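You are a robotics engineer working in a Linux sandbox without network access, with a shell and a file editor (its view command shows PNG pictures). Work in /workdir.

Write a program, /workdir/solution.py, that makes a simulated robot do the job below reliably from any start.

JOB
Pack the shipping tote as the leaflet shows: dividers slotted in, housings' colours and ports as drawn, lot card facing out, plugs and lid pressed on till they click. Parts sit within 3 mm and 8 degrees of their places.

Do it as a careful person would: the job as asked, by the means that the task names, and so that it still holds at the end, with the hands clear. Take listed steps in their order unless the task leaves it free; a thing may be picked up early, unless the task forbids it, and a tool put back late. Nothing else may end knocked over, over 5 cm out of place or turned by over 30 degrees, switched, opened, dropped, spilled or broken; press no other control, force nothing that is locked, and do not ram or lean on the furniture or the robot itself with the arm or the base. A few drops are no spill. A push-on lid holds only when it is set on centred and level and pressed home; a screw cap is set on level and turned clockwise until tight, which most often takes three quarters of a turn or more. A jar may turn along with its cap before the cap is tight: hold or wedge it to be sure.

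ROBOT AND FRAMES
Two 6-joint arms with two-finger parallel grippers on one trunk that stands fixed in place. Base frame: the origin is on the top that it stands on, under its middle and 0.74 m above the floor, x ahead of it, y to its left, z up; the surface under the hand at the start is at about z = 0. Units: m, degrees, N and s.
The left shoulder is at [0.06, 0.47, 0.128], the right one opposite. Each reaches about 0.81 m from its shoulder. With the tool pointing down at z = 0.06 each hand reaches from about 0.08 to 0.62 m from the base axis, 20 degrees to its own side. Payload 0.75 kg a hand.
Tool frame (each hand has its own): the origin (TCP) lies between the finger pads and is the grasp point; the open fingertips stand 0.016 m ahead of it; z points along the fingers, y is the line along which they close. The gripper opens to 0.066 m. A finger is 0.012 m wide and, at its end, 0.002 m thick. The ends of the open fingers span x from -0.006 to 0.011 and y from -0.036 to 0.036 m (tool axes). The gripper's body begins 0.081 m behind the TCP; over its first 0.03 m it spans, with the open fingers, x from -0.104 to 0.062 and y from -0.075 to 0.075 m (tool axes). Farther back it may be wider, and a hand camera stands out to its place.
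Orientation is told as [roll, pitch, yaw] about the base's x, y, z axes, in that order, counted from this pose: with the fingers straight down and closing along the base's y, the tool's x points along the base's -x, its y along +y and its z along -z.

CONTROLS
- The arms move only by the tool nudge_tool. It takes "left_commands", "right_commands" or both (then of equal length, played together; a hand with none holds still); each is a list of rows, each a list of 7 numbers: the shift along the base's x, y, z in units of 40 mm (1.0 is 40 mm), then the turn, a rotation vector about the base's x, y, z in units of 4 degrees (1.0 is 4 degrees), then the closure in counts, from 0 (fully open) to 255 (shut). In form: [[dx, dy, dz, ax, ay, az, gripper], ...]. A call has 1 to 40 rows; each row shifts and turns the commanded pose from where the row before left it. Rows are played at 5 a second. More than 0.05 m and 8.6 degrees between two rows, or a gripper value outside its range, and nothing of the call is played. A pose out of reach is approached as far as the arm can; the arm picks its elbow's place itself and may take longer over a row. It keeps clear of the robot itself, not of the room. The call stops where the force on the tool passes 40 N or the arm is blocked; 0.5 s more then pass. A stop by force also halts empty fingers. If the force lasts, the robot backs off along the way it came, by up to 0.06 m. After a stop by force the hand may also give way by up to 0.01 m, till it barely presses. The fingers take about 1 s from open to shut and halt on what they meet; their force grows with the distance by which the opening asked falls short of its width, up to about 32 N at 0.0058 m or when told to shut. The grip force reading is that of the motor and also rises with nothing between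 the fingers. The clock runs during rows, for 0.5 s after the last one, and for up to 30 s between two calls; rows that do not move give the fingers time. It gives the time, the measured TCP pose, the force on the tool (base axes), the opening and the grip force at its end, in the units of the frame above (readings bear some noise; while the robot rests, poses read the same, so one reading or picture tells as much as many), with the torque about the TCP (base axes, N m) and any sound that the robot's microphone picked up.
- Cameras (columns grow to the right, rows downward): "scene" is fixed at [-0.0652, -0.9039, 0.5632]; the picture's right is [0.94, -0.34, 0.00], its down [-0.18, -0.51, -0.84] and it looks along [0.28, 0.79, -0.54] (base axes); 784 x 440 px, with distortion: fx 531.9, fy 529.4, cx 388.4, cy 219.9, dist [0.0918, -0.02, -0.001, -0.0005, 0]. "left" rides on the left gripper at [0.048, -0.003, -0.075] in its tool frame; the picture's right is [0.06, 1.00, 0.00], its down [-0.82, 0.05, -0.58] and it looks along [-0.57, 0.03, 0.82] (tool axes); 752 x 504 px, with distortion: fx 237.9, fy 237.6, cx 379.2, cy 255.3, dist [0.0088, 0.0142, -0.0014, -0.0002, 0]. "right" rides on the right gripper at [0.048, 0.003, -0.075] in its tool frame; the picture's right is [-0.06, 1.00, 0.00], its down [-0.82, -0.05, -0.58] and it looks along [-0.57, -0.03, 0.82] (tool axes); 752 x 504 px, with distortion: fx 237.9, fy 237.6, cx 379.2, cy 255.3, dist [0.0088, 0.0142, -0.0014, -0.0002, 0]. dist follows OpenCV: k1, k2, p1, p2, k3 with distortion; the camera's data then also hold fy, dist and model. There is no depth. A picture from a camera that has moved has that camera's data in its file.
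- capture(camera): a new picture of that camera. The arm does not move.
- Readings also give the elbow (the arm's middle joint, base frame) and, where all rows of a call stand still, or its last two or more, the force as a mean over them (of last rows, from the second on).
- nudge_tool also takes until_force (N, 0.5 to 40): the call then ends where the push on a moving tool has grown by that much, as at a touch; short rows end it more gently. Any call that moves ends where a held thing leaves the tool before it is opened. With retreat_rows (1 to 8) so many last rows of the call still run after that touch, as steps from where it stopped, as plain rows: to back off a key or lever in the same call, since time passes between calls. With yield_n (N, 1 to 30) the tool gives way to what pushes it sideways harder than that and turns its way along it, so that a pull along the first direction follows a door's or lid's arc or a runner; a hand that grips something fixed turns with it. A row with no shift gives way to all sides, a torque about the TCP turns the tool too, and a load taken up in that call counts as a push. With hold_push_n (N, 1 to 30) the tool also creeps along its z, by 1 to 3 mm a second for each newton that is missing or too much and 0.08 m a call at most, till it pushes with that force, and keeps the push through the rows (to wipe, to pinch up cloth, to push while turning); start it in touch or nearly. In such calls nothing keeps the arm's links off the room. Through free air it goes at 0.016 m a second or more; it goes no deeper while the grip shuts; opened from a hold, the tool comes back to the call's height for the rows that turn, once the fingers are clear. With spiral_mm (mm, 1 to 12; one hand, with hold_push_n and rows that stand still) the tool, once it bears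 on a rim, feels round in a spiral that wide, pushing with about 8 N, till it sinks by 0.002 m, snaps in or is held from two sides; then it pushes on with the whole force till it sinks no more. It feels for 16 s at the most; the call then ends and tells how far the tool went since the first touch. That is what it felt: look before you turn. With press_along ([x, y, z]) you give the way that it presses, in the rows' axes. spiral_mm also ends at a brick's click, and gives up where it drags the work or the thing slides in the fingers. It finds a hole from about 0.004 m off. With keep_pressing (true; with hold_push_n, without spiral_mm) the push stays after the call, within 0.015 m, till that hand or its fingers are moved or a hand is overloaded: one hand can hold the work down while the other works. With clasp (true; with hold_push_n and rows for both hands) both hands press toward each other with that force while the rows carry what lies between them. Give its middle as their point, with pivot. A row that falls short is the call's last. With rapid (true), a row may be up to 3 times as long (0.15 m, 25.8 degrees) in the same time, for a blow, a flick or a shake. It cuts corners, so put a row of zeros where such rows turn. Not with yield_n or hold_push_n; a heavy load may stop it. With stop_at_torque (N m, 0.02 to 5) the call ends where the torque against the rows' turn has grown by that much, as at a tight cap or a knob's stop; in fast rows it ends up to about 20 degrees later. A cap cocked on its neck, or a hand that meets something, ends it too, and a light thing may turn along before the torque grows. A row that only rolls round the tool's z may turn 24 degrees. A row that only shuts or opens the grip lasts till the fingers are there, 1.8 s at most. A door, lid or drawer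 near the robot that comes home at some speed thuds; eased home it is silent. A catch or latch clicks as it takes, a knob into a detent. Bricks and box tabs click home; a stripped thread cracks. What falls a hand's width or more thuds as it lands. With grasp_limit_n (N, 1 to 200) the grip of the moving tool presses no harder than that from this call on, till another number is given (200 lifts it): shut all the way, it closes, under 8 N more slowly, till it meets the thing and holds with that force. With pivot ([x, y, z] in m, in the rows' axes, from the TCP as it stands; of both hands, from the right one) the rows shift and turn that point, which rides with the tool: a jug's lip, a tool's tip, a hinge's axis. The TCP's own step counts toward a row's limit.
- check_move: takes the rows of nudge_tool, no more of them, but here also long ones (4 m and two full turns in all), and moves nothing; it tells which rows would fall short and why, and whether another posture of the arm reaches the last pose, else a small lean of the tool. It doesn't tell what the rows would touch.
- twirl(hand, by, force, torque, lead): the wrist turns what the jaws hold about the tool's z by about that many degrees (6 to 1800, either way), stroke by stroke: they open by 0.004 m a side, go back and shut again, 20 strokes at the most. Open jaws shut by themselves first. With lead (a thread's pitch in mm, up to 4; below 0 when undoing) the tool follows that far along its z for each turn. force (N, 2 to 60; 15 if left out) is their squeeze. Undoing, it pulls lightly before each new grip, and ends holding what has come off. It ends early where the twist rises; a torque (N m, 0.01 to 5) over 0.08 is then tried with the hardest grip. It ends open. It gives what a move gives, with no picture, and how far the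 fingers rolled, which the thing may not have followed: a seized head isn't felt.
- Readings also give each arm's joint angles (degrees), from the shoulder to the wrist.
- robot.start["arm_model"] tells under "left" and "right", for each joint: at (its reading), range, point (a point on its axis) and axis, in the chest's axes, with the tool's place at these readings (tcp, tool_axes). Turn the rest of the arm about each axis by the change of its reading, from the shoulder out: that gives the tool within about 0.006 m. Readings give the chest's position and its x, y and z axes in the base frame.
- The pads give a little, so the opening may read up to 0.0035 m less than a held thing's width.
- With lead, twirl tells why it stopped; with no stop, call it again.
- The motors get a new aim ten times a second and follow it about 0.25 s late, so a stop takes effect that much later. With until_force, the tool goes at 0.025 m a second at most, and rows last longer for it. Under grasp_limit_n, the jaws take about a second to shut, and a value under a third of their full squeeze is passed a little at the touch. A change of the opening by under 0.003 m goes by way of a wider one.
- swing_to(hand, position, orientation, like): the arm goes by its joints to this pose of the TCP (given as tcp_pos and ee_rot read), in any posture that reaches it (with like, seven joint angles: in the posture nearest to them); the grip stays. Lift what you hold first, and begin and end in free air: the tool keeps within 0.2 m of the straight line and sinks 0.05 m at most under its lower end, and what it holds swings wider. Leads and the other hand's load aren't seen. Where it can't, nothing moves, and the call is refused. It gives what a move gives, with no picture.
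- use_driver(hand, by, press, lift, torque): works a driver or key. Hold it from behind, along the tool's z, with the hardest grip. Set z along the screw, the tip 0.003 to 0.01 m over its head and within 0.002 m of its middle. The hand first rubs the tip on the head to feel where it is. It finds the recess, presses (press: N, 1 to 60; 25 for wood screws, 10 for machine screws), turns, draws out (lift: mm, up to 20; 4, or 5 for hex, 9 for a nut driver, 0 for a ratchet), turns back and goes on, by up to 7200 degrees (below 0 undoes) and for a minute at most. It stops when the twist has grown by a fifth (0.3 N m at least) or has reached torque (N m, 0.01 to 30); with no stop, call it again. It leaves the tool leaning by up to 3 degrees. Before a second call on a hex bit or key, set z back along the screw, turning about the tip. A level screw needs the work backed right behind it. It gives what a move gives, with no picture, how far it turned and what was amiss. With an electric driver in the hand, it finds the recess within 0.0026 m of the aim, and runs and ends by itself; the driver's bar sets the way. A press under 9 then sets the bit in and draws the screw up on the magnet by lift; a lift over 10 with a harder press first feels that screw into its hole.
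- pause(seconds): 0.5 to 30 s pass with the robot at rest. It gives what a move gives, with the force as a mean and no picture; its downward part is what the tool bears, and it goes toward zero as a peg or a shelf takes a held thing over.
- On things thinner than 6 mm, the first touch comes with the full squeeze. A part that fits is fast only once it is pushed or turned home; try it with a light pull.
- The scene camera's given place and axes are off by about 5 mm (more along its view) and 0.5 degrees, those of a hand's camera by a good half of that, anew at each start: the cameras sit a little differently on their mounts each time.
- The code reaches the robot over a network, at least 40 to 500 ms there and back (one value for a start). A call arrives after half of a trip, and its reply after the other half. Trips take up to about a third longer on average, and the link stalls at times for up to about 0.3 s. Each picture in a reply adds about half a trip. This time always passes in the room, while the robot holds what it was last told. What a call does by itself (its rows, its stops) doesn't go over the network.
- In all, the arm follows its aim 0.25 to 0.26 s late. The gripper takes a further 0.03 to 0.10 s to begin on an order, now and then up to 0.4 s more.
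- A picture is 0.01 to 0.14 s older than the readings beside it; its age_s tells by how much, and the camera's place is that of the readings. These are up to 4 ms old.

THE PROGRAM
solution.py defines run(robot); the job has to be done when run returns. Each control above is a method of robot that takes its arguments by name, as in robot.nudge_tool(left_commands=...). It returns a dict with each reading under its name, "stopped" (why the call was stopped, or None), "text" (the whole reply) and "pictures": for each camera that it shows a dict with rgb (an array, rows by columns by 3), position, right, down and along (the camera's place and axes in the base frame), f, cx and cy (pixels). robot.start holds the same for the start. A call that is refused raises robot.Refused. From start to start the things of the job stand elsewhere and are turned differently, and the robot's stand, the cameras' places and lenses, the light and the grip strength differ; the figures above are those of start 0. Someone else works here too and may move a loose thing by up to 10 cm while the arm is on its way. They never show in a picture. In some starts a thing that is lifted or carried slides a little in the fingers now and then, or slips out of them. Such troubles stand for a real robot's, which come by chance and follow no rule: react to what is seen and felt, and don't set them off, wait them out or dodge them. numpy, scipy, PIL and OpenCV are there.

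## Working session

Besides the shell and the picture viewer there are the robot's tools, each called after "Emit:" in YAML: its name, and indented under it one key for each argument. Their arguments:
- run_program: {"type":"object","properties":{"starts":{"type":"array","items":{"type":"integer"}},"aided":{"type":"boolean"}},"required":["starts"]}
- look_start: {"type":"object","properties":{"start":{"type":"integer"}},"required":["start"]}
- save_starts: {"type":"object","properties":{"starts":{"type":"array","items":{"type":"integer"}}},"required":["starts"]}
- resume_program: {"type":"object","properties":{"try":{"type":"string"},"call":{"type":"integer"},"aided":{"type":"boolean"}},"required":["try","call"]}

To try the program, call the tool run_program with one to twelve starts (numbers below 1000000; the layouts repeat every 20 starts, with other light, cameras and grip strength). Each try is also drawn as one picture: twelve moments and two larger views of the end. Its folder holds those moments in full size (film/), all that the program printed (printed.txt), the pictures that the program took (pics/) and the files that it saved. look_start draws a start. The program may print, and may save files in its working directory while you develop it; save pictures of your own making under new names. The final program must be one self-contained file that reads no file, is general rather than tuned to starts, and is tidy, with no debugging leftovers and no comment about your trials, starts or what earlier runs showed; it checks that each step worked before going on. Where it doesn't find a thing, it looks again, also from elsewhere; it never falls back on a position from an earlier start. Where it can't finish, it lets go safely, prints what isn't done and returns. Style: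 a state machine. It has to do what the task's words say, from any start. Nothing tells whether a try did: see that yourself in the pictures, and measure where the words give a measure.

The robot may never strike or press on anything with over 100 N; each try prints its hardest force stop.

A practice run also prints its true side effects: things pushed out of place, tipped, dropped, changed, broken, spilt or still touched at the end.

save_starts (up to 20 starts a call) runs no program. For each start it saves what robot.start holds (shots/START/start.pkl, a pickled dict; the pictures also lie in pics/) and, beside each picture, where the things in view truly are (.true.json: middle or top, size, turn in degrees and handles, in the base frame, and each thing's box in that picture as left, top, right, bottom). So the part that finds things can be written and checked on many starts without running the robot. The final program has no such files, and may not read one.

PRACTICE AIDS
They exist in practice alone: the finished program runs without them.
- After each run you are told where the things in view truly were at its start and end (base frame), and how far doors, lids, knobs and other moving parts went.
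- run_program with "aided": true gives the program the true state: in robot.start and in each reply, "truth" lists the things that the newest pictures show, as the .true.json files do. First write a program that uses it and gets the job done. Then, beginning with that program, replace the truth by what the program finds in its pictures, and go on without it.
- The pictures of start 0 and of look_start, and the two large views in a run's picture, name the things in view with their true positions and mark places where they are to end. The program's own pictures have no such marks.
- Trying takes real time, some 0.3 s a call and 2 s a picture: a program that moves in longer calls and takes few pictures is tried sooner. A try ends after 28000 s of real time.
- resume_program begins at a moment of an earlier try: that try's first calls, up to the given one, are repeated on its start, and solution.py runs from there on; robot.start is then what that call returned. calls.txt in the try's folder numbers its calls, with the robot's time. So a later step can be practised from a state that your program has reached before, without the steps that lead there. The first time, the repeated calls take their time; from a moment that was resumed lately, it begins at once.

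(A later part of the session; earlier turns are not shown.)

View /workdir/v/m.png

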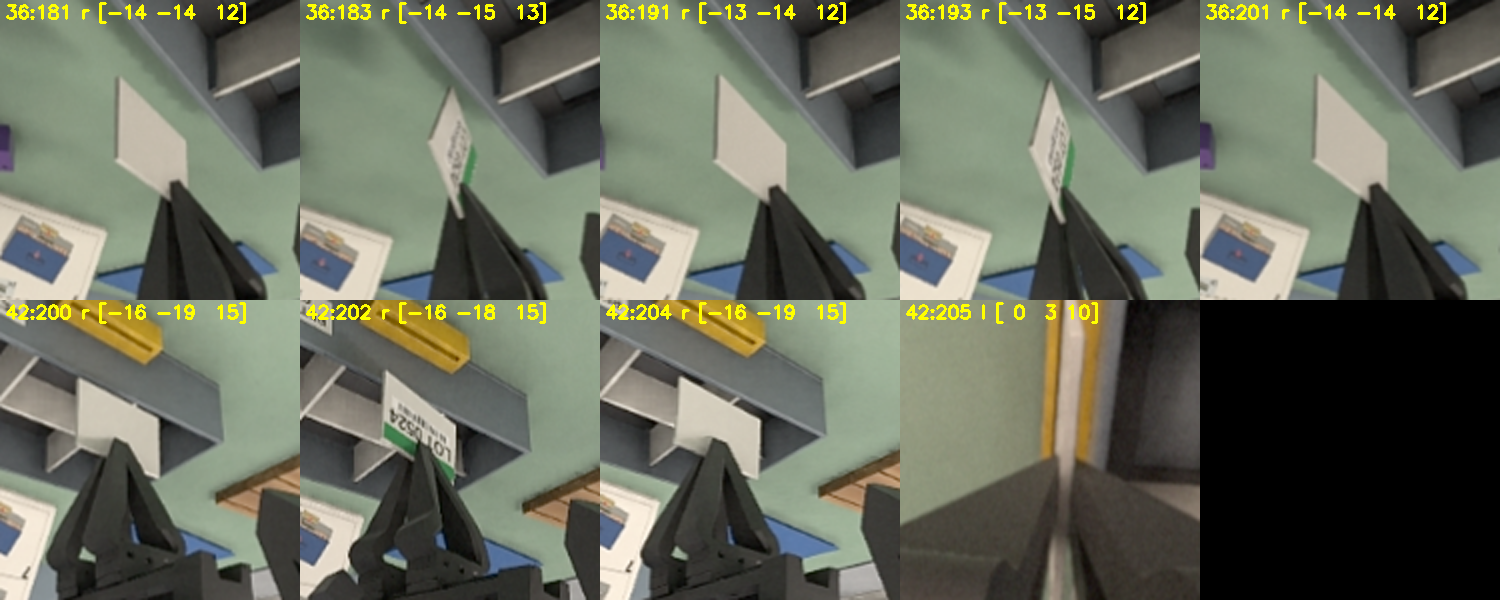

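```bash
cd /workdir && ./lg 026_start36 270 366 130 | grep -v ' tote .*\[' | grep -v 'remember\|EXAMINE' ; cat > /tmp/a.py <<'E'
import sys;sys.path.insert(0,'/workdir/dev')
from rp import *
run='026_start36';L=recs(run)
m=loadrun(run);m.KEEP=lambda n:False
tk=m.Handler.take
def g(s,arm,part,grip):
    n=m.G['r'].n
    if n>260:
        tips=m.apply(arm.tool,np.array([m.FINGERTIP+(0,k*arm.opening/2,0) for k in (1,-1)]))
        print(n,arm.name,'tips z',tips[:,2]*1e3,'in card',m.apply(m.inverse(part.pose),tips).ravel()*1e3,'F',arm.force,'mom %.1f'%arm.moment,'cardz',np.ptp(part.corners[:,2])*1e3,part.middle*1e3,truth(L,n,'card',ymax=9))
    return tk(s,arm,part,grip)
m.Handler.take=g
replay(m,run,372)
E
python3 /tmp/a.py; ./calls 026_start36 272 281 card
```

```text
270 CHOOSE t=492 lot (239,331,0 y-3 FALLEN) [ 0. -80.2] left cost 10.3 lean 44 RELAY PASS
272 measure left 0.98 63 [ 1.4 -1.8 -0. 0. -1.6 -0.2] 
274 measure left 0.97 64 [-0.2 -0.2 -0.4 0. 0. -0.1] 
280 grip 0.0
286 tote left FAIL 0.91 10
288 CHOOSE t=519 lot (239,323,0 y-4 FALLEN) [ 0. -80.2] left cost 10.3 lean 44 RELAY PASS
290 measure left 0.98 62 [ 0.3 -1.8 -0. 0.1 0.1 -0.2] 
292 measure left 0.99 84 [ 0.4 -0.3 -0.3 0.1 -0.1 -0.1] 
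298 grip 39.0
300 TEXT ['heard: thud', 'stopped in row 9 (left hand): the held thing left the tool; the commanded pose is now the measured one']
300 PRINT hand_over: the lot card slipped out of the fingers
301 grip 0.0
307 tote left FAIL 0.88 36
309 CHOOSE t=552 lot (257,303,1 y-15 FALLEN) [ 0. -80.2] left cost 10.3 lean 44 RELAY PASS
311 measure left 1.00 64 [ 1.4 -1.3 0.8 0.1 -1.1 -0.1] 
313 measure left 0.99 67 [ 0. -0.2 -0.5 0. -0.1 -0.1] 
316 grip 0.0
322 tote left FAIL 0.96 27
324 CHOOSE t=575 lot (257,303,1 y-14 FALLEN) [ 0. -80.2] left cost 10.5 lean 45 RELAY PASS
326 measure left 0.85 44 [ 2.2 -1.2 0.6 0. -0.7 -0.2] 
328 measure left 0.89 51 [ 0.3 0.1 0. 0. -0. -0.1] 
332 grip 0.0
338 tote left FAIL 1.00 34
340 CHOOSE t=608 lot (253,288,1 y-13 FALLEN) [ 0. -80.2] left cost 11.0 lean 46 RELAY PASS
342 measure left 0.90 47 [ 1.2 -1.4 0.6 0.1 -0.2 -0.1] 
344 measure left 0.83 49 [ 0.7 0.1 -0.2 -0. 0.1 0. ] 
347 grip 0.0
353 tote left FAIL 0.93 28
355 CHOOSE t=639 lot (261,303,1 y157 FALLEN) [ 0. -80.2] left cost 10.2 lean 45 RELAY PASS
357 measure left 1.00 53 [-1.2 0.9 -0.7 -0.1 -0.4 -0.1] 
359 measure left 1.00 56 [-0.4 0.1 -0.2 0.1 0.1 -0.1] 
366 grip 38.6
279 left tips z [4.8 5.3] in card [ 22.6  -1.7  44.1  22.3  -2.1 -11.7] F [-0.5 -0.1  1. ] mom 0.2 cardz 2.374082778364067 [240.3 331.2   3. ] lot [243 334   1] y-2 t90 z[0 2]
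297 left tips z [2.4 3.8] in card [17.8 -0.1 48.2 17.7 -0.3 -8. ] F [-4.1  3.3 12.8] mom 3.2 cardz 3.088731913947162 [240.6 322.8   2.9] lot [243 326   1] y-5 t90 z[0 2]
315 left tips z [ 6.4 11. ] in card [ 26.7  -4.7  42.7  26.2  -5.8 -13.5] F [-0.3  0.3  0. ] mom 0.0 cardz 4.4833887588605075 [258.3 303.5   3.1] lot [261 306   1] y-14 t90 z[0 2]
331 left tips z [5.2 2.1] in card [17.8 -1.3 -7.7 17.7 -1.3 48.1] F [-4.7  2.5  7.3] mom 2.0 cardz 4.874361198989841 [259.8 303.4   2.6] lot [261 306   1] y-14 t90 z[0 2]
346 left tips z [5.3 2.9] in card [17.8 -1.7 -7.3 17.4 -1.8 48.5] F [-2.7  2.   4.5] mom 1.3 cardz 3.9662030048994747 [255.7 288.3   2.4] lot [257 291   1] y-14 t90 z[0 2]
365 left tips z [2.3 2. ] in card [18.2 -0.7 47.2 18.8 -0.7 -9. ] F [-2.5  1.3  3.3] mom 0.8 cardz 3.030809269149802 [263.  302.    2.6] lot [265 305   1] y-23 t90 z[0 2]
273 l 4 263,326,44 w55.8 g0 F2 243,334,1 y-2 t90 
275 l 3 264,325,43 w55.8 g0 F1 243,334,1 y-2 t90 
276 l 6 263,325,21 w55.8 g0 F0 243,334,1 y-2 t90 
277 l 3 263,325,20 w55.8 g0 F5 243,334,1 y-2 t90 
278 l 3 263,325,20 w55.4 g0 F17 243,334,1 y-2 t90 
279 l 1 267,320,22 w55.8 g0 F1 243,334,1 y-2 t90 
280 l 2 268,320,22 w0.0 g26 F0 243,315,1 y-5 t90 
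281 l 2 267,318,22 w56.2 g0 F0 243,326,1 y-5 t90 
```

```bash
cd /workdir && python3 - <<'E'
from ed import *
sub('20_',
'''        return bool(self.shape.colour & WHITE) and self.pose[2, 2] > 0.96
''','''        return bool(self.shape.colour & WHITE) and self.pose[2, 2] > 0.96

    @property
    def flat(self):
        return np.ptp(self.corners[:, 2]) < 6 * MM
''')
sub('60_',
'''def contrast(view, thing):''',
'''def resting_match(view, thing, covariance, screens):
    """The best fit of a thing at rest; a plate in a slot may lean either way."""
    fits = [best_match(view, thing, covariance, screens)]
    if thing.on_edge and not fits[0].good(0.9):
        for lean in np.array([0, -8, 8]) * DEG - thing.pose[2, 1]:
            for pivot in (thing.pose[:3, 3], thing.middle):
                pose = turned_about(thing.pose, pivot, lean * thing.pose[:3, 0])
                fits.append(match(view, Thing(thing.shape, pose), covariance, screens, False))
    return max(fits, key=lambda fit: (fit.good(), fit.share + fit.weakest + 0.1 * (fit is fits[0])))


def contrast(view, thing):''')
cut('88_','def plumb(part):','def nearest_alike','''def gripping(part, leg, pivot=None):
    """The tool's pose on a part. The fingers close level on a plate that stands or lies flat."""
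    between = part.pose @ leg.grip.frame
    turn = np.cross(between[:3, 1], between[:3, 1] * (1, 1, 0)) * (part.on_edge or part.flat)
    return turned_about(part.pose, between[:3, 3] if pivot is None else pivot, turn) @ leg.grasp


''')
sub('88_',
'''        fit = best_match(view, part, doubt, screens)
        shown''','''        fit = resting_match(view, part, doubt, screens)
        shown''',
'''fit = best_match(view, thing.within(''','''fit = resting_match(view, thing.within(''',
'''    def opening(self, pose, width, part=None):''','''    def opening(self, pose, width, part=None, least=3 * MM):''',
'''np.clip(room, 3 * MM, 8 * MM)''','''np.clip(room, least, 8 * MM)''',
'''self.hover(arm, plumb(part) @ leg.grasp)''','''self.hover(arm, gripping(part, leg))''',
'''        goal = plumb(part) @ leg.grasp
        width = leg.grip.width
''','''        goal, width = gripping(part, leg), leg.grip.width
''',
'''        goal = plumb(part) @ leg.grasp
''','''        goal = gripping(part, leg)
''',
'''        flat = leg.slides or np.ptp(part.corners[:, 2]) < 6 * MM
        arm.touch_down(4 * MM if flat else arm.tool[2, 3] - goal[2, 3] - 0.5 * MM)
''','''        if leg.slides or part.flat:
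            arm.touch_down(4 * MM)
            arm.bear(1.5, 2 * MM)
        else:
            arm.touch_down(arm.tool[2, 3] - goal[2, 3] - 0.5 * MM)
''',
'''        gripped = arm.tool
        if not leg.wants_only_a_push:
            arm.move(raised(gripped, HOVER), 0.08)
        if part.on_edge and wood_has_moved(before, self.scene.look(arm)):
''','''        if part.on_edge:
            # A plate that leans would jam in its slot, so it is first stood over its foot.
            arm.settle(gripping(part, leg, apply(part.pose, 5 * MM * UP)), FINGERTIP, MM, 3 * MM, tries=4)
        if leg.in_place:
            return True
        gripped = arm.tool
        arm.move(raised(gripped, HOVER), 0.08)
        if part.on_edge and (arm.burdened or wood_has_moved(before, self.scene.look(arm))):
''',
'''tells if it has it, and has not lifted the rack too.''','''tells if it has it, and nothing else with it.''',
'''        if leg.wants_only_a_push:
            if self.snap(arm, place, 2 * MM, feel=True):''','''        if leg.in_place:
            if not place.clicks or self.snap(arm, place, 2 * MM, feel=True):''',
'''        arm.held = None
        arm.grip(self.opening(arm.tool, arm.opening))
''','''        least, arm.held = (1.6 if arm.held.shape is CARD else 3) * MM, None
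        arm.grip(self.opening(arm.tool, arm.opening, least=least))
''')
cut('88_','''        """Shows the other hand a held card''','    def sight(','''        """Turns a held card until the other hand sees its print, and then back."""
        viewer, straight = self.scene.other(arm), arm.q
        for turns in range(3):
            view = self.scene.look(viewer)
            if self.measure_held(arm, viewer, view):
                card = faced([view], arm.held.within(arm.tool))
                arm.held.pose = inverse(arm.tool) @ card.pose
                if (contrast(view, card) or 0) > PLAIN:
                    if not turns or self.planner.go(arm, straight):
                        return
            self.planner.present(arm, view.eye)
        raise Trouble("the lot card's print cannot be made out")

''')
cut('80_','''    def wants_only_a_push(self):''','''def grasps(''','''    def in_place(self):
        """Whether the part is in its place already, and only wants pushing or straightening."""
        off = difference(nearest_alike(self.shape, self.source, self.target), self.target)
        return (self.final and self.shape in (PLUG, CARD, LID) and self.source[2, 2] > 0.98
                and length(off[:3] * (2, 2, 1)) < 7 * MM and abs(off[5]) < 20 * DEG)


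''')
s=open(path('88_')).read();i=s.index('def nearest_alike');j=s.index('class Handler');na=s[i:j];open(path('88_'),'w').write(s[:i]+s[j:])
sub('80_','''@dataclass
class Leg:''',na+'''@dataclass
class Leg:''',
'''    def park(self, arm):''','''    def present(self, arm, eye):
        """Rolls a hand, no more than it takes, so that the mark on its load faces an eye."""
        def cost(q):
            pose = self.scene.calibration.tool(arm.name, q) @ arm.held.pose
            facing = unit(apply(inverse(pose), eye)) @ arm.held.shape.mark.normal
            return 0.1 * abs(q[5] - arm.q[5]) - min(facing, 0.6)

        postures = [np.r_[arm.q[:5], roll] for roll in np.arange(-165, 166, 15) * DEG]
        return any(self.go(arm, q) for q in sorted(postures, key=cost)[:6])

    def park(self, arm):''')
sub('90_','leg.wants_only_a_push','leg.in_place','PATIENCE = 14','PATIENCE = 20')
cut('50_','''    def press(self, newtons''','''    def wipe(''','''    def bear(self, newtons, depth, **options):
        """Creeps down, for long enough to go so deep, until the tool pushes with this force."""
        rows = 6 + int(max(depth, 0) / 0.0024)
        self._play([self.aim] * rows, hold_push_n=newtons, press_along=[0, 0, -1], **options)
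        self.aim = self.q - self.SAG

    def press(self, newtons, depth, **options):
        self.bear(newtons, depth, **options)
        self.ease(max(self.force[2] - 2, 0))

''')
E
grep -n wants_only src/* dev/x4.py
cat > dev/c2.py <<'E'
STEPS=STEPS[:2]+STEPS[5:6]
_gripping=gripping
hook(Handler,'pick',lambda s,r,part,leg:part.shape is CARD and G.update(n=G.get('n',0)+1))
def gripping(part,leg,pivot=None):
    p=_gripping(part,leg,pivot)
    if part.shape is CARD and not G.get('n'):
        w=min(G['p'].scene.wood,key=lambda w:w.distance(part.middle));out=np.sign((part.middle-w.middle)@part.pose[:3,1])
        return turned_about(p,part.middle+0.015*UP,-out*10*DEG*part.pose[:3,0])
    return p
E
python3 build.py dev/wrap.py dev/x4.py dev/c2.py
cat > /tmp/a.py <<'E'
import sys;sys.path.insert(0,'/workdir/dev')
from rp import *
import core as c
ims=[];lab=[]
for run,ns in (('026_start41',(186,188,200,206,212)),('026_start43',(189,214,217,220,223,226,241,243)),('025_start42',(544,546))):
    m=loadrun(run);m.KEEP=lambda n:False;L=recs(run)
    bm=m.best_match
    def g(v,t,*a):
        r=bm(v,t,*a)
        if v.n in ns and t.shape is m.CARD:
            f=c.resting_match(v,c.Thing(c.CARD,t.pose),*a)
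            print(run,v.n,'old %.2f lean %.1f'%(r.share,r.pose[2,1]*57.3),'new %.2f %d lean %.1f'%(f.share,f.count,f.pose[2,1]*57.3),truth(L,v.n,'card',ymax=9))
        return r
    m.best_match=g
    replay(m,run,max(ns)+1)
E
python3 /tmp/a.py
```

```text
026_start41 186 old 0.86 lean -0.8 new 0.86 50 lean -0.8 lot [153 299  25] y-57 t0 z[ 5 45]
026_start41 188 old 0.91 lean -0.7 new 0.91 73 lean -0.7 lot [153 299  25] y-57 t0 z[ 5 45]
026_start41 200 old 0.47 lean -7.7 new 0.97 57 lean 9.6 lot [154 300  25] y-57 t9 z[ 5 45]
026_start41 206 old 0.44 lean -7.4 new 1.00 58 lean 9.1 lot [154 300  25] y-57 t9 z[ 5 45]
026_start41 212 old 0.48 lean -5.4 new 1.00 24 lean -0.8 lot [154 300  25] y-57 t9 z[ 5 45]
026_start43 189 old 0.96 lean 7.6 new 0.96 50 lean 7.6 lot [187 381  25] y-114 t9 z[ 5 45]
026_start43 214 old 0.85 lean 3.4 new 0.91 50 lean 7.7 lot [238  81  28] y-88 t8 z[ 8 48]
026_start43 217 old 0.88 lean 5.0 new 1.00 43 lean 10.1 lot [238  81  28] y-88 t8 z[ 8 48]
026_start43 220 old 0.90 lean 3.6 new 0.90 37 lean 3.6 lot [238  81  28] y-88 t8 z[ 8 48]
026_start43 223 old 0.58 lean 2.6 new 0.80 35 lean 8.9 lot [238  81  28] y-88 t8 z[ 8 48]
026_start43 226 old 0.77 lean 2.9 new 0.95 42 lean 9.2 lot [238  81  28] y-88 t8 z[ 8 48]
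026_start43 241 old 0.92 lean 17.2 new 0.92 46 lean 17.2 lot [238  81  28] y-88 t8 z[ 8 48]
026_start43 243 old 0.93 lean 16.9 new 0.93 43 lean 16.9 lot [238  81  28] y-88 t8 z[ 8 48]
025_start42 544 old 0.91 lean -6.3 new 0.91 53 lean -6.3 lot [260 366  25] y-83 t7 z[ 5 45]
025_start42 546 old 0.91 lean -10.1 new 0.91 59 lean -10.1 lot [260 366  25] y-83 t7 z[ 5 45]
```

```bash
cd /workdir && python3 - <<'E'
from ed import *
sub('20_','''and self.pose[2, 2] > 0.96
''','''and self.upright
''')
sub('88_','def gripping(part, leg, pivot=None):','def gripping(part, leg):',
'between[:3, 3] if pivot is None else pivot, turn)','between[:3, 3], turn)')
cut('88_','''        if part.on_edge:
            # A plate''','''        gripped = arm.tool''','''        if leg.in_place:
            return True
        if part.on_edge:
            # A plate that leans would jam in its slot, so its top is first brought over its foot.
            overhang = np.clip(part.pose[2, 1], -0.14, 0.14) * (leg.grip.frame[2, 3] - 5 * MM)
            arm.settle(shift(*overhang * part.pose[:3, 1]) @ gripping(part, leg), FINGERTIP,
                       across=1.5 * MM, height=3 * MM, tries=3)
''')
sub('88_','''            if not place.clicks or self.snap(''','''            if not place.clicks:
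                arm.settle(self.goal(leg, place), FINGERTIP, height=3 * MM)
            if not place.clicks or self.snap(''')
sub('/workdir/dev/c2.py','def gripping(part,leg,pivot=None)','def gripping(part,leg)','_gripping(part,leg,pivot)','_gripping(part,leg)')
E
python3 build.py dev/wrap.py dev/x4.py dev/c2.py
```

```text
(no output)
```

Emit:
run_program:
  starts: [41,43,36,21,23]
  aided: true

```text
start 41: the program ran to its end; ended at 361 s after 213 calls; force stops 0; side effects: none; picture: runs/027_start41/film.png
truly, at the start (base frame, m): shipping tote middle [0.285, 0.075, 0.025], turned 120.0 degrees; long divider middle [0.239, 0.353, 0.021], turned -58.0 degrees; short divider middle [0.21, 0.335, 0.021], turned -58.0 degrees; short divider middle [0.181, 0.318, 0.021], turned -58.0 degrees; lot card middle [0.152, 0.3, 0.025], turned -58.0 degrees; valve housing middle [0.147, -0.336, 0.011], turned -109.0 degrees; valve housing middle [0.258, -0.46, 0.011], turned -168.0 degrees; valve housing middle [0.332, -0.288, 0.011], turned -168.0 degrees; valve housing middle [0.54, -0.326, 0.011], turned 138.0 degrees; valve housing middle [0.08, -0.143, 0.011], turned 71.0 degrees; valve housing middle [0.1, -0.055, 0.011], turned 137.0 degrees; port plug middle [0.31, -0.181, 0.011], turned 31.0 degrees; port plug middle [0.243, -0.103, 0.011], turned 13.0 degrees; port plug middle [0.417, -0.152, 0.011], turned 85.0 degrees; port plug middle [0.294, -0.131, 0.011], turned -138.0 degrees; port plug middle [0.142, -0.252, 0.011], turned 169.0 degrees
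truly, at the end (base frame, m): shipping tote middle [0.287, 0.074, 0.025], turned 119.0 degrees; long divider middle [0.28, 0.07, 0.025], turned -61.0 degrees; short divider middle [0.299, 0.038, 0.025], turned -151.0 degrees; short divider middle [0.262, 0.104, 0.025], turned -151.0 degrees; lot card middle [0.35, 0.109, 0.028], turned 119.0 degrees; valve housing middle [0.147, -0.336, 0.011], turned -109.0 degrees; valve housing middle [0.258, -0.46, 0.011], turned -168.0 degrees; valve housing middle [0.332, -0.288, 0.011], turned -168.0 degrees; valve housing middle [0.54, -0.326, 0.011], turned 138.0 degrees; valve housing middle [0.08, -0.143, 0.011], turned 71.0 degrees; valve housing middle [0.1, -0.055, 0.011], turned 137.0 degrees; port plug middle [0.31, -0.181, 0.011], turned 31.0 degrees; port plug middle [0.243, -0.103, 0.011], turned 13.0 degrees; port plug middle [0.417, -0.152, 0.011], turned 85.0 degrees; port plug middle [0.294, -0.131, 0.011], turned -138.0 degrees; port plug middle [0.142, -0.252, 0.011], turned 169.0 degrees
The tote is packed.

start 43: the program ran to its end; ended at 2475 s after 1051 calls; force stops 0; side effects: none; picture: runs/027_start43/film.png
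truly, at the start (base frame, m): shipping tote middle [0.31, 0.083, 0.025], turned -89.0 degrees; long divider middle [0.28, 0.337, 0.021], turned -115.0 degrees; short divider middle [0.249, 0.352, 0.021], turned -115.0 degrees; short divider middle [0.218, 0.366, 0.021], turned -115.0 degrees; lot card middle [0.188, 0.381, 0.025], turned -115.0 degrees; valve housing middle [0.113, -0.035, 0.011], turned 127.0 degrees; valve housing middle [0.496, -0.469, 0.011], turned 58.0 degrees; valve housing middle [0.346, -0.153, 0.011], turned 9.0 degrees; valve housing middle [0.155, -0.343, 0.011], turned 141.0 degrees; valve housing middle [0.454, 0.01, 0.011], turned -103.0 degrees; valve housing middle [0.154, -0.138, 0.011], turned 91.0 degrees; port plug middle [0.297, -0.241, 0.011], turned 78.0 degrees; port plug middle [0.486, -0.178, 0.011], turned 64.0 degrees; port plug middle [0.378, -0.212, 0.011], turned 129.0 degrees; port plug middle [0.326, -0.077, 0.011], turned -138.0 degrees; port plug middle [0.381, -0.299, 0.011], turned -93.0 degrees
truly, at the end (base frame, m): shipping tote middle [0.313, 0.088, 0.025], turned -87.0 degrees; long divider middle [0.322, 0.089, 0.025], turned -87.0 degrees; short divider middle [0.32, 0.126, 0.025], turned 3.0 degrees; short divider middle [0.323, 0.051, 0.025], turned 3.0 degrees; lot card middle [0.24, 0.083, 0.028], turned -87.0 degrees; valve housing middle [0.113, -0.035, 0.011], turned 127.0 degrees; valve housing middle [0.496, -0.469, 0.011], turned 58.0 degrees; valve housing middle [0.346, -0.153, 0.011], turned 9.0 degrees; valve housing middle [0.155, -0.343, 0.011], turned 141.0 degrees; valve housing middle [0.454, 0.01, 0.011], turned -103.0 degrees; valve housing middle [0.154, -0.138, 0.011],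 turned 91.0 degrees; port plug middle [0.297, -0.241, 0.011], turned 78.0 degrees; port plug middle [0.486, -0.178, 0.011], turned 64.0 degrees; port plug middle [0.378, -0.212, 0.011], turned 129.0 degrees; port plug middle [0.326, -0.077, 0.011], turned -138.0 degrees; port plug middle [0.381, -0.299, 0.011], turned -93.0 degrees
The lot card is not in its place.
The lot card is not in its place.
CRASH

start 36: the program ran to its end; ended at 2424 s after 1051 calls; force stops 1, the hardest at 40 N; side effects: none; picture: runs/027_start36/film.png
truly, at the start (base frame, m): shipping tote middle [0.216, 0.084, 0.025], turned 78.0 degrees; long divider middle [0.291, 0.43, 0.021], turned -87.0 degrees; short divider middle [0.257, 0.428, 0.021], turned -87.0 degrees; short divider middle [0.223, 0.426, 0.021], turned -87.0 degrees; lot card middle [0.189, 0.425, 0.025], turned -87.0 degrees; valve housing middle [0.128, -0.127, 0.011], turned -177.0 degrees; valve housing middle [0.354, -0.053, 0.011], turned -104.0 degrees; valve housing middle [0.458, 0.057, 0.011], turned 126.0 degrees; valve housing middle [0.433, -0.241, 0.011], turned -32.0 degrees; valve housing middle [0.186, -0.244, 0.011], turned -159.0 degrees; valve housing middle [0.224, -0.133, 0.011], turned 71.0 degrees; port plug middle [0.474, -0.097, 0.011], turned 46.0 degrees; port plug middle [0.279, -0.371, 0.011], turned 35.0 degrees; port plug middle [0.488, -0.319, 0.011], turned -29.0 degrees; port plug middle [0.62, -0.221, 0.011], turned -26.0 degrees; port plug middle [0.171, -0.172, 0.011], turned 119.0 degrees
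truly, at the end (base frame, m): shipping tote middle [0.425, 0.059, 0.025], turned 65.0 degrees; long divider middle [0.417, 0.062, 0.025], turned -115.0 degrees; short divider middle [0.434, 0.097, 0.025], turned -25.0 degrees; short divider middle [0.402, 0.028, 0.025], turned -25.0 degrees; lot card middle [0.359, -0.006, 0.024], turned -25.0 degrees; valve housing middle [0.128, -0.127, 0.011], turned -177.0 degrees; valve housing middle [0.516, 0.013, 0.011], turned 88.0 degrees; valve housing middle [0.433, -0.241, 0.011], turned -32.0 degrees; valve housing middle [0.186, -0.244, 0.011], turned -159.0 degrees; valve housing middle [0.224, -0.133, 0.011], turned 71.0 degrees; port plug middle [0.474, -0.097, 0.011], turned 46.0 degrees; port plug middle [0.279, -0.371, 0.011], turned 35.0 degrees; port plug middle [0.488, -0.319, 0.011], turned -29.0 degrees; port plug middle [0.171, -0.172, 0.011], turned 119.0 degrees; port plug middle [0.2, -0.304, 0.011], turned 143.0 degrees; tote lid middle [0.586, 0.455, 0.014], turned 161.0 degrees
The lot card is not in its place.
CRASH

start 21: the program ran to its end; ended at 340 s after 252 calls; force stops 0; side effects: none; picture: runs/027_start21/film.png
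truly, at the start (base frame, m): shipping tote middle [0.285, 0.075, 0.025], turned 120.0 degrees; long divider middle [0.239, 0.353, 0.021], turned -58.0 degrees; short divider middle [0.21, 0.335, 0.021], turned -58.0 degrees; short divider middle [0.181, 0.318, 0.021], turned -58.0 degrees; lot card middle [0.152, 0.3, 0.025], turned -58.0 degrees; valve housing middle [0.147, -0.336, 0.011], turned -109.0 degrees; valve housing middle [0.258, -0.46, 0.011], turned -168.0 degrees; valve housing middle [0.332, -0.288, 0.011], turned -168.0 degrees; valve housing middle [0.54, -0.326, 0.011], turned 138.0 degrees; valve housing middle [0.08, -0.143, 0.011], turned 71.0 degrees; valve housing middle [0.1, -0.055, 0.011], turned 137.0 degrees; port plug middle [0.31, -0.181, 0.011], turned 31.0 degrees; port plug middle [0.243, -0.103, 0.011], turned 13.0 degrees; port plug middle [0.417, -0.152, 0.011], turned 85.0 degrees; port plug middle [0.294, -0.131, 0.011], turned -138.0 degrees; port plug middle [0.142, -0.252, 0.011], turned 169.0 degrees
truly, at the end (base frame, m): shipping tote middle [0.286, 0.074, 0.025], turned 120.0 degrees; long divider middle [0.278, 0.07, 0.025], turned -60.0 degrees; short divider middle [0.297, 0.037, 0.025], turned -150.0 degrees; short divider middle [0.259, 0.104, 0.025], turned -150.0 degrees; lot card middle [0.157, 0.302, 0.025], turned -58.0 degrees; valve housing middle [0.147, -0.336, 0.011], turned -109.0 degrees; valve housing middle [0.258, -0.46, 0.011], turned -168.0 degrees; valve housing middle [0.332, -0.288, 0.011], turned -168.0 degrees; valve housing middle [0.54, -0.326, 0.011], turned 138.0 degrees; valve housing middle [0.08, -0.143, 0.011], turned 71.0 degrees; valve housing middle [0.1, -0.055, 0.011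], turned 137.0 degrees; port plug middle [0.31, -0.181, 0.011], turned 31.0 degrees; port plug middle [0.243, -0.103, 0.011], turned 13.0 degrees; port plug middle [0.417, -0.152, 0.011], turned 85.0 degrees; port plug middle [0.294, -0.131, 0.011], turned -138.0 degrees; port plug middle [0.142, -0.252, 0.011], turned 169.0 degrees
Not done: lot card

start 23: the program ran to its end; ended at 317 s after 201 calls; force stops 0; side effects: none; picture: runs/027_start23/film.png
truly, at the start (base frame, m): shipping tote middle [0.31, 0.083, 0.025], turned -89.0 degrees; long divider middle [0.279, 0.337, 0.021], turned -115.0 degrees; short divider middle [0.249, 0.352, 0.021], turned -115.0 degrees; short divider middle [0.218, 0.366, 0.021], turned -115.0 degrees; lot card middle [0.187, 0.381, 0.025], turned -115.0 degrees; valve housing middle [0.113, -0.035, 0.011], turned 127.0 degrees; valve housing middle [0.496, -0.469, 0.011], turned 58.0 degrees; valve housing middle [0.346, -0.152, 0.011], turned 9.0 degrees; valve housing middle [0.156, -0.343, 0.011], turned 141.0 degrees; valve housing middle [0.454, 0.01, 0.011], turned -103.0 degrees; port plug middle [0.297, -0.241, 0.011], turned 78.0 degrees; port plug middle [0.486, -0.178, 0.011], turned 64.0 degrees; port plug middle [0.378, -0.212, 0.011], turned 129.0 degrees; port plug middle [0.326, -0.077, 0.011], turned -138.0 degrees; port plug middle [0.381, -0.299, 0.011], turned -93.0 degrees; port plug middle [0.251, -0.38, 0.011], turned 44.0 degrees
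truly, at the end (base frame, m): shipping tote middle [0.31, 0.083, 0.025], turned -89.0 degrees; long divider middle [0.318, 0.084, 0.025], turned -89.0 degrees; short divider middle [0.318, 0.122, 0.025], turned 1.0 degrees; short divider middle [0.319, 0.046, 0.025], turned 1.0 degrees; lot card middle [0.185, 0.383, 0.025], turned -116.0 degrees; valve housing middle [0.113, -0.035, 0.011], turned 127.0 degrees; valve housing middle [0.496, -0.469, 0.011], turned 58.0 degrees; valve housing middle [0.346, -0.152, 0.011], turned 9.0 degrees; valve housing middle [0.156, -0.343, 0.011], turned 141.0 degrees; valve housing middle [0.454, 0.01, 0.011], turned -103.0 degrees; valve housing middle [0.154, -0.137, 0.011], turned 91.0 degrees; port plug middle [0.297, -0.241, 0.011], turned 78.0 degrees; port plug middle [0.378, -0.212, 0.011], turned 129.0 degrees; port plug middle [0.326, -0.077, 0.011], turned -138.0 degrees; port plug middle [0.381, -0.299, 0.011], turned -93.0 degrees; port plug middle [0.251, -0.38, 0.011], turned 44.0 degrees
Not done: lot card
```

```bash
cd /workdir && ./ev 027_start41 027_start21 027_start23 027_start43 027_start36 | cut -c1-1500
```

```text
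== 027_start41
 longL shorL shorL [155 choose: the left arm was stopped: it fell short] | 163 lotL c8.7 l30: <171 wood 18937:0.60> | 174 lotL c8.5 l30: <196 read> h!200 S ok [213 The tote is packed.]
== 027_start21
| 50 longL c0.0 l0: s82 S ok shorL | 140 shorL c0.1 l0: s166 s186 S ok [215 choose: the left arm was stopped: it fell short] | 223 lotL c8.8 l30: <232 wood 20128:0.60> | 235 lotL c5.0 l0: [235 pick: there is no way for the left hand] | 237 lotL c5.0 l0: [237 pick: there is no way for the left hand] | 239 lotL c5.0 l0: [239 pick: there is no way for the left hand] | 241 lotL c5.0 l0: [241 pick: there is no way for the left hand] | 243 lotL c5.0 l0: [243 pick: there is no way for the left hand] | 245 lotL c5.0 l0: [245 pick: there is no way for the left hand] | 247 lotL c5.0 l0: [247 pick: there is no way for the left hand] | 249 lotL c5.0 l0: [249 pick: there is no way for the left hand] | 251 lotL c5.0 l0: [251 pick: there is no way for the left hand] [252 Not done: lot card]
== 027_start23
 longL shorL shorL | 171 lotL c11.9 l30: [174 pick: the left arm was stopped: it fell short] | 177 lotL c13.6 l30: [180 pick: the left arm was stopped: it fell short] | 182 lotL c11.6 l30: [185 pick: the left arm was stopped: it fell short] | 188 lotL c11.4 l30: [188 pick: there is no way for the left hand] | 190 lotL c11.4 l30: [190 pick: there is no way for the left hand] | 192 lotL c11.4 l30: [192 pick: there is no way for the left hand] | 194 lotL c11.4 l30: [194 pick: there is no way for the left hand] | 196 lotL c11.4 l30: [196 pick: there is no way for the left hand] | 198 lotL c11.4 l30: [198 pick: there is no way for the left hand] | 200 lotL c11.4 l30: [200 pick: there is no way for the left hand] [201 Not done: lot card]
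== 027_start43
 longL shorL shorL | 164 lotL c10.3 l30: <173 wood 46932:0.45> | 176 lotL c9.6 l30: <189 read> h!194 S p!222 p!225 [225 The lot card is not in its place.] EX232- BAD232 EX285- EX296- EX303- EX315- EX317- EX330- EX330- EX332- EX342- EX344- EX354- EX360- EX366+ | 366 lotL c20.0 l0: m!368 EX445- EX459- EX465+ | 465 lotR c32.4 l60 PASS: | 482 lotL c17.0 l0: m!487 EX550- EX562- EX564- EX578- EX584+ | 584 lotL c0.8 l0: <598 read> [600 insert: the lot card has turned in the fingers] <603 carry INSERT l 1.0> <607 read> s615 s630 S p!660 p!663 [663 The lot card is not in its place.] EX670- BAD670 EX839- EX853- EX859- EX865+ <865 drag [ 10.3 -10.9]> m!867 EX873+ 1051 Traceback (most recent call last):|   if s.n>G.get('cap',1050): raise RuntimeError('cap')| RuntimeError: cap| [1051 CRASH RuntimeError('cap')]
== 027_start36
[10 prepare: the leaflet's stand is not in sight] | 62 longL c0.2 l0: [72 pick: the long divider SLIPer] EX83+ longL shorL shorL | 194 lotL c10.2 l30: [208 insert: the lot card SLIPers] EX217+ | 217 lotL c7.8 l47 PASS FALLEN: EX236+ | 236 lotL c8.9 l48 PASS FALLEN: <258 carry HAND_OVER r 12.4> <272 carry INSERT l 1.5> [286 insert: the left arm was stopped: stopped in row] <290 carry SET_DOWN l 0.1> | 297 lotL c24.4 l30 PASS: h!312 <324 carry INSERT r 17.4> p!329 p!332 p!335 p!338 p!341 p!344 p!347 [347 The lot card is not in its place.] EX354+ BAD354 | 354 lotR c18.6 l45 PASS FALLEN: m!359 EX366+ [374 choose: the right arm was stopped: it fell short] [385 choose: the right arm was stopped: it fell short] <480 drag [-15.2 47.6]> m!483 EX489+ | 489 lotR c15.8 l60 PASS FALLEN: EX512- EX549- EX549- EX556- EX565- EX568- EX583- EX583- EX597- EX605- EX619- EX633+ EX639- EX653- EX667- EX671- 1051 Traceback (most recent call last):|   if s.n>G.get('cap',1050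): raise RuntimeError('cap')| RuntimeError: cap| [1051 CRASH RuntimeError('cap')]
```

```bash
cd /workdir && ./lg 027_start36 272 330 170 | grep -v ' tote .*\[' | head -70; cat > /tmp/t.py <<'E'
import sys;sys.path.insert(0,'/workdir/dev')
from rp import *
run=sys.argv[1];L=recs(run);last=None
for n in range(int(sys.argv[2]),int(sys.argv[3])):
    if L[n][0]=='capture':
        t=truth(L,n,*sys.argv[4:],ymax=9)
        if t!=last: print(n,t)
        last=t
E
cp /tmp/t.py dev/tr.py; python3 dev/tr.py 027_start36 272 335 card shipping; python3 dev/tr.py 027_start43 190 226 card shipping;  python3 dev/tr.py 027_start43 630 660 card shipping
```

```text
272 NOTE carry INSERT l 1.5
286 TEXT ['stopped in row 24 (left hand): the force on the tool passed its limit at 40 N (the readings are from after the stop); the commanded pose is now the measured on
286 PRINT insert: the left arm was stopped: stopped in row 24 (left hand): the force on the tool passed its limit at 40 N (the readings are from after the stop); the comm
290 tote right FAIL 0.01 5
290 tote right FAIL 0.02 8
290 NOTE carry SET_DOWN l 0.1
293 held left 0.58 48 [ 0. -0.1 -0. 1.7 0. -1.5] 
297 remember lot (149,164,26 y179) 
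297 CHOOSE t=578 lot (149,164,26 y179) [ 0. -80.2] left cost 24.4 lean 30 RELAY PASS
299 measure left 0.75 15 [-0.2 1.9 -0.4 -0.6 0.2 3.4] 
301 measure left 0.51 54 [-1.1 0.7 0. -2.7 0.4 -0.1] 
306 grip 1.2
308 wood 7337:0.03
310 held left 0.67 52 [ 0. 0.3 -0. 0.6 -0. 0.9] 
312 held right 0.79 11 [ 0. 0.2 -0. -1.2 -0. -0.1] FAIL
313 grip 1.2
317 held right 0.78 14 [ 0. 0.7 -0. -1.2 -0. -0.1] 
322 grip 1.2
324 NOTE carry INSERT r 17.4
329 tote right FAIL 0.31 80
329 packed 0.40 2 [ 0.5 1.1 0. -1.5 0.6 1.3] FAIL
329 notsits lot card [ 0. -80.2]
290 shipping [410  85  25] y53 t0 z[ 0 50] | lot [281 435 186] y-180 t20 z[157 215]
293 shipping [410  85  25] y53 t0 z[ 0 50] | lot [146 162  86] y-179 t20 z[ 57 115]
299 shipping [410  85  25] y53 t0 z[ 0 50] | lot [140 168  20] y-178 t0 z[ 0 40]
308 shipping [410  85  25] y53 t0 z[ 0 50] | lot [139 168  76] y-177 t0 z[56 96]
310 shipping [410  85  25] y53 t0 z[ 0 50] | lot [269 117  92] y65 t2 z[ 71 113] | shipping [622  35 133] y-91 t0 z[  0 265]
312 shipping [410  85  25] y53 t0 z[ 0 50] | lot [270 117  92] y65 t2 z[ 71 113] | shipping [622  35 133] y-91 t0 z[  0 265]
317 shipping [410  85  25] y53 t0 z[ 0 50] | lot [271 116  92] y65 t2 z[ 72 113] | shipping [622  35 133] y-91 t0 z[  0 265]
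329 shipping [422  78  25] y59 t0 z[ 0 50] | lot [354  28  24] y-31 t90 z[ 4 44] | shipping [626  34 133] y-92 t0 z[  0 265]
190 shipping [308  84  25] y-89 t0 z[ 0 50] | lot [237  79  84] y-89 t2 z[ 63 105]
193 shipping [308  84  25] y-89 t0 z[ 0 50] | lot [236  82  48] y-88 t1 z[28 68]
207 shipping [310  84  25] y-88 t0 z[ 0 50] | lot [238  81  28] y-88 t5 z[ 8 48]
632 shipping [309  89  25] y-88 t0 z[ 0 50] | lot [239  85  79] y-88 t2 z[59 99]
633 shipping [309  89  25] y-88 t0 z[ 0 50] | lot [239  85  79] y-88 t2 z[ 59 100]
635 shipping [309  89  25] y-88 t0 z[ 0 50] | lot [239  85  49] y-88 t2 z[29 70]
645 shipping [313  88  25] y-87 t0 z[ 0 50] | lot [240  83  28] y-87 t5 z[ 8 48]
```

```bash
cd /workdir && ./calls 027_start36 256 288 card | cut -c1-90; ./calls 027_start43 195 206 card| cut -c1-60; ./lg 027_start43 635 646 120 | grep -v ' tote .*\['; ./calls 027_start43 640 644 card| cut -c1-60
```

```text
256 r 2 285,-127,88 w1.2 g33 F1 270,-124,79 y-65 t90 
257 l 2 234,-119,81 w55.0 g0 F1 270,-124,79 y-65 t90 
258 l 6 219,-82,125 w55.0 g0 F-2 270,-124,78 y-65 t90 
259 l 35 306,440,211 w65.9 g0 F0 269,-125,77 y-65 t90 
260 r 13 175,-136,131 w1.2 g33 F-1 174,-132,112 y-89 t35 
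262 l 18 153,-59,141 w65.9 g0 F0 174,-132,112 y-89 t35 
264 l 6 155,-80,134 w17.9 g0 F1 173,-132,112 y-89 t35 
265 l 3 155,-83,133 w17.9 g0 F1 173,-132,112 y-89 t35 
266 l 3 154,-82,131 w17.9 g0 F0 173,-132,112 y-89 t35 
268 l 6 150,-105,114 w17.9 g0 F1 173,-133,111 y-89 t35 
269 l 3 151,-107,115 w17.9 g0 F1 173,-133,111 y-89 t35 
270 l 2 151,-108,114 w1.2 g33 F1 173,-133,111 y-89 t35 
271 r 2 175,-136,131 w17.2 g0 F-0 173,-133,111 y-89 t35 
272 r 6 174,-183,169 w17.2 g0 F0 174,-133,111 y-89 t35 
273 l 40 55,46,61 w1.2 g33 F-1 70,37,35 y-164 t45 
274 l 13 27,89,56 w1.2 g34 F4 44,80,29 y175 t52 
275 l 40 203,63,99 w1.2 g33 F1 215,60,70 y163 t59 
276 l 40 384,101,182 w1.2 g33 F-1 415,98,162 y154 t81 
277 l 31 493,182,238 w1.2 g33 F-1 535,194,223 y50 t90 
278 l 38 358,101,294 w1.2 g32 F0 400,108,271 y37 t79 
279 l 40 345,79,440 w1.2 g33 F-1 412,117,424 y48 t115 
280 l 20 280,62,508 w1.2 g32 F-0 354,94,508 y23 t141 
281 l 40 218,96,331 w1.2 g33 F-0 282,115,308 y39 t96 
282 l 40 128,176,176 w1.2 g33 F0 174,184,142 y38 t68 
283 l 17 92,217,124 w1.2 g32 F0 130,222,87 y35 t60 
284 l 40 278,208,72 w1.2 g33 F-0 303,230,37 y68 t41 
285 l 40 442,278,42 w1.2 g32 F15 460,313,18 y97 t29 
286 l 24 512,333,40 w1.2 g33 F4 528,371,17 y105 t33 row 24 (left hand): the force on the t
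287 l 6 511,335,92 w1.2 g33 F-1 526,370,69 y105 t32 
288 l 15 307,441,206 w1.2 g33 F-0 281,435,186 y-180 t20 
195 l 3 235,56,69 w1.4 g26 F1 237,82,45 y-88 t1 
196 l 3 235,56,68 w1.4 g26 F-0 237,82,44 y-88 t1 
197 l 3 235,55,65 w1.4 g26 F1 238,81,41 y-89 t1 
198 l 3 235,55,66 w1.4 g27 F-2 237,81,42 y-89 t1 
199 l 4 235,56,63 w1.4 g26 F1 238,82,39 y-89 t1 
200 l 3 235,56,62 w1.4 g26 F1 238,82,38 y-89 t1 
201 l 3 236,56,59 w1.4 g26 F-1 238,83,35 y-89 t1 
202 l 8 236,55,52 w1.4 g26 F7 238,81,28 y-89 t0 
203 l 1 236,55,52 w1.4 g26 F2 238,81,28 y-89 t0 
204 l 2 234,55,51 w4.8 g0 F-1 238,81,28 y-88 t5 
205 l 6 234,57,100 w4.8 g0 F-2 238,81,28 y-88 t5 
206 l 2 235,57,101 w66.0 g0 F-0 238,81,28 y-88 t5 
635 held right 1.00 22 [ 0.1 -0.1 -0.2 -0.2 -0.2 -0. ] 
636 held left 0.68 44 [ 0. -0. 0. 0.1 0. 0.1] 
637 at [ 0.5 0.1 16.6 -0. -0.2 0.2] F [ 0.5 -0.2 1. ] w1.4 
638 at [-0.3 -1.1 11.1 -0.4 0.4 0.2] F [-0.3 1.5 2. ] w1.4 
639 at [-0.1 -1.2 10.9 -0.5 0.4 0.2] F [-1. 1.5 6.9] w1.4 
640 TEXT ['the left tool went since the first touch: [0.0035, -0.002, -0.0119]', 'stopped in row 10 (left hand): it sank
640 at [ 2. 2.2 -1.1 -0.8 0.5 0.3] F [-0.5 -0.5 2.9] w1.4 {'push': 6, , 'spiral_mm': 3}
641 at [ 2. 2.2 -1.1 -0.8 0.5 0.3] F [ 0.1 -0.2 0.6] w1.4 
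641 SEAT True {'feel': True}
645 packed 0.95 21 [ 0.4 -1.6 0.2 2.6 0.5 -0.2] 
645 notsits lot card [ 0. -80.2]
640 l 10 239,75,51 w1.4 g26 F3 240,84,28 y-87 t3 row 10 (lef
641 l 1 239,75,51 w1.4 g26 F1 240,84,28 y-87 t3 
642 l 2 238,74,51 w4.8 g0 F1 240,83,28 y-87 t5 
643 l 6 238,74,104 w4.8 g0 F-2 240,83,28 y-87 t5 
644 l 2 238,74,106 w66.0 g0 F-2 240,83,28 y-87 t5 
```

```bash
cd /workdir && sed -n '/^def forward/,/^def jacobian/p' src/10_geometry.py; cat src/40_calibration.py | sed -n 1,60p; cat > /tmp/a.py <<'E'
import sys;sys.path.insert(0,'/workdir/dev')
from rp import *
import traceback
run='027_start36'
m=loadrun(run);m.KEEP=lambda n:False
fo=m.Arm.follow
def g(s,P,*a,**k):
    n=m.G['r'].n
    if n>=271:
        print(n,s.name,[f.name for f in traceback.extract_stack()[-5:-1]],'q',s.q/m.DEG);print(np.array(P)/m.DEG)
    return fo(s,P,*a,**k)
m.Arm.follow=g
replay(m,run,280)
E
python3 /tmp/a.py
```

```text
def forward(shoulder, q):
    return links(shoulder, q)[-1]


def jacobian(shoulder, q, point=(0, 0, 0)):
# --------------------------------------------------------------- calibration

class Calibration:
    """A Kalman filter over both arms' errors and the tote's pose.

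    An arm's errors are its joints' offsets and sag, the place and lean of its foot, the
    seat of its hand, and a rest for each joint that changes as the arm moves.
    """
    DOUBT = np.r_[np.array([1.5, 0.7, 0.7, 3.5, 2.5, 2.5, 0.6, 0.6]) * DEG,
                  np.array([3.5, 3.5, 1.5]) * MM, np.array([0.25, 0.25, 0.01]) * DEG,
                  np.full(3, 0.7 * MM), np.full(3, 0.25 * DEG),
                  np.array([0.05, 0.06, 0.08, 0.15, 0.15, 0.12]) * DEG]
    SIZE = len(DOUBT)

    def __init__(self, shoulders):
        self.shoulders = shoulders
        self.slots = {name: slice(6 + k * self.SIZE, 6 + (k + 1) * self.SIZE)
                      for k, name in enumerate(shoulders)}
        self.errors = np.zeros(6 + 2 * self.SIZE)
        self.covariance = np.diag(np.r_[np.zeros(6), self.DOUBT, self.DOUBT] ** 2)
        self.postures = {}
        self.tote = None

    def _parts(self, name, q, errors=None):
        """The true pose of an arm's foot, its joints' offsets and the seat of its hand."""
        e = self.errors[self.slots[name]] if errors is None else errors
        upper, fore = np.sin(q[1] + ELBOW_OFFSET), np.sin(q[1] + q[2])
        sag = [0, e[6] * (0.6 * upper + 0.4 * fore - 0.7), e[7] * (fore - 1), 0, 0, 0]
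        foot, seat = motion([e[8:14], e[14:20]])
        return shift(*self.shoulders[name]) @ foot, e[:6] + sag + e[20:], seat

    def tool(self, name, q, errors=None):
        """Where the tool truly is at these joint readings."""
        foot, offsets, seat = self._parts(name, q, errors)
        return foot @ forward((0, 0, 0), q + offsets) @ seat

    def posture(self, name, pose):
        """What the joints read when the tool truly is at this pose."""
        foot, offsets, seat = self._parts(name, backward(self.shoulders[name], pose))
        return backward(np.zeros(3), inverse(foot) @ pose @ inverse(seat)) - offsets

    def _slopes(self, name, q, pose):
        """How a thing at this pose seems to move, in its own axes, with each error."""
        errors, tool = self.errors[self.slots[name]], self.tool(name, q)
        rates = [as_step(inverse(tool) @ self.tool(name, q, errors + 1e-6 * one)) / 1e-6
                 for one in np.eye(self.SIZE)]
        slopes = np.zeros((6, len(self.errors)))
        slopes[:, self.slots[name]] = -adjoint(inverse(pose) @ tool) @ np.transpose(rates)
        return slopes

    def doubt(self, name, q, pose):
        """The covariance that the arm's errors add to a thing seen at this pose."""
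        slopes = self._slopes(name, q, pose)
        return slopes @ self.covariance @ slopes.T

    def arm_moved(self, name, q):
        """Forgets the changing rest of the errors, the more the farther the arm went."""
        way = length((q - self.postures.get(name, q)) * (1, 1, 1, 1, 1, 0.3))
        kept = np.exp(-way / (40 * DEG) - 0.01)
        rest = np.arange(self.slots[name].stop - 6, self.slots[name].stop)
271 right ['run', 'hand_over', 'hand_over', 'move'] q [ 56.7 -17.1 144.2  80.5  26.1  79.9]
[[ 54.8 -20.5 144.9  75.1  28.3  84.8]
 [ 52.7 -23.9 145.5  70.3  30.8  89. ]
 [ 50.4 -27.2 145.8  66.1  33.8  92.6]
 [ 47.8 -30.4 146.   62.6  37.2  95.5]]
272 left ['run', 'insert', 'insert', 'settle'] q [ -78.4   22.    97.1  -40.    12.1 -126.9]
[[ -99.4    0.6  141.3  109.4    8.  -172. ]]
274 left ['run', 'insert', 'insert', 'settle'] q [ -97.7   -1.7  139.7   79.5    5.6 -141.5]
[[ -32.1   -0.7  114.1 -150.     8.   172. ]]
277 left ['run', 'insert', 'insert', 'settle'] q [ -32.    -0.1  115.1 -149.3    7.6  172.7]
[[-53.1 -11.6 115.7  31.4   8.   27.1]]
278 left ['run', 'insert', 'insert', 'settle'] q [-52.1 -12.1 115.5  20.    7.5  38.8]
[[-75.5  -0.4 101.1 143.7  71.9 -85.8]]
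280 left ['run', 'insert', 'insert', 'settle'] q [-75.6   1.1  99.8 143.8  72.  -85.3]
[[-100.7  -37.4  161.4   72.8   26.1  -31.2]]
```

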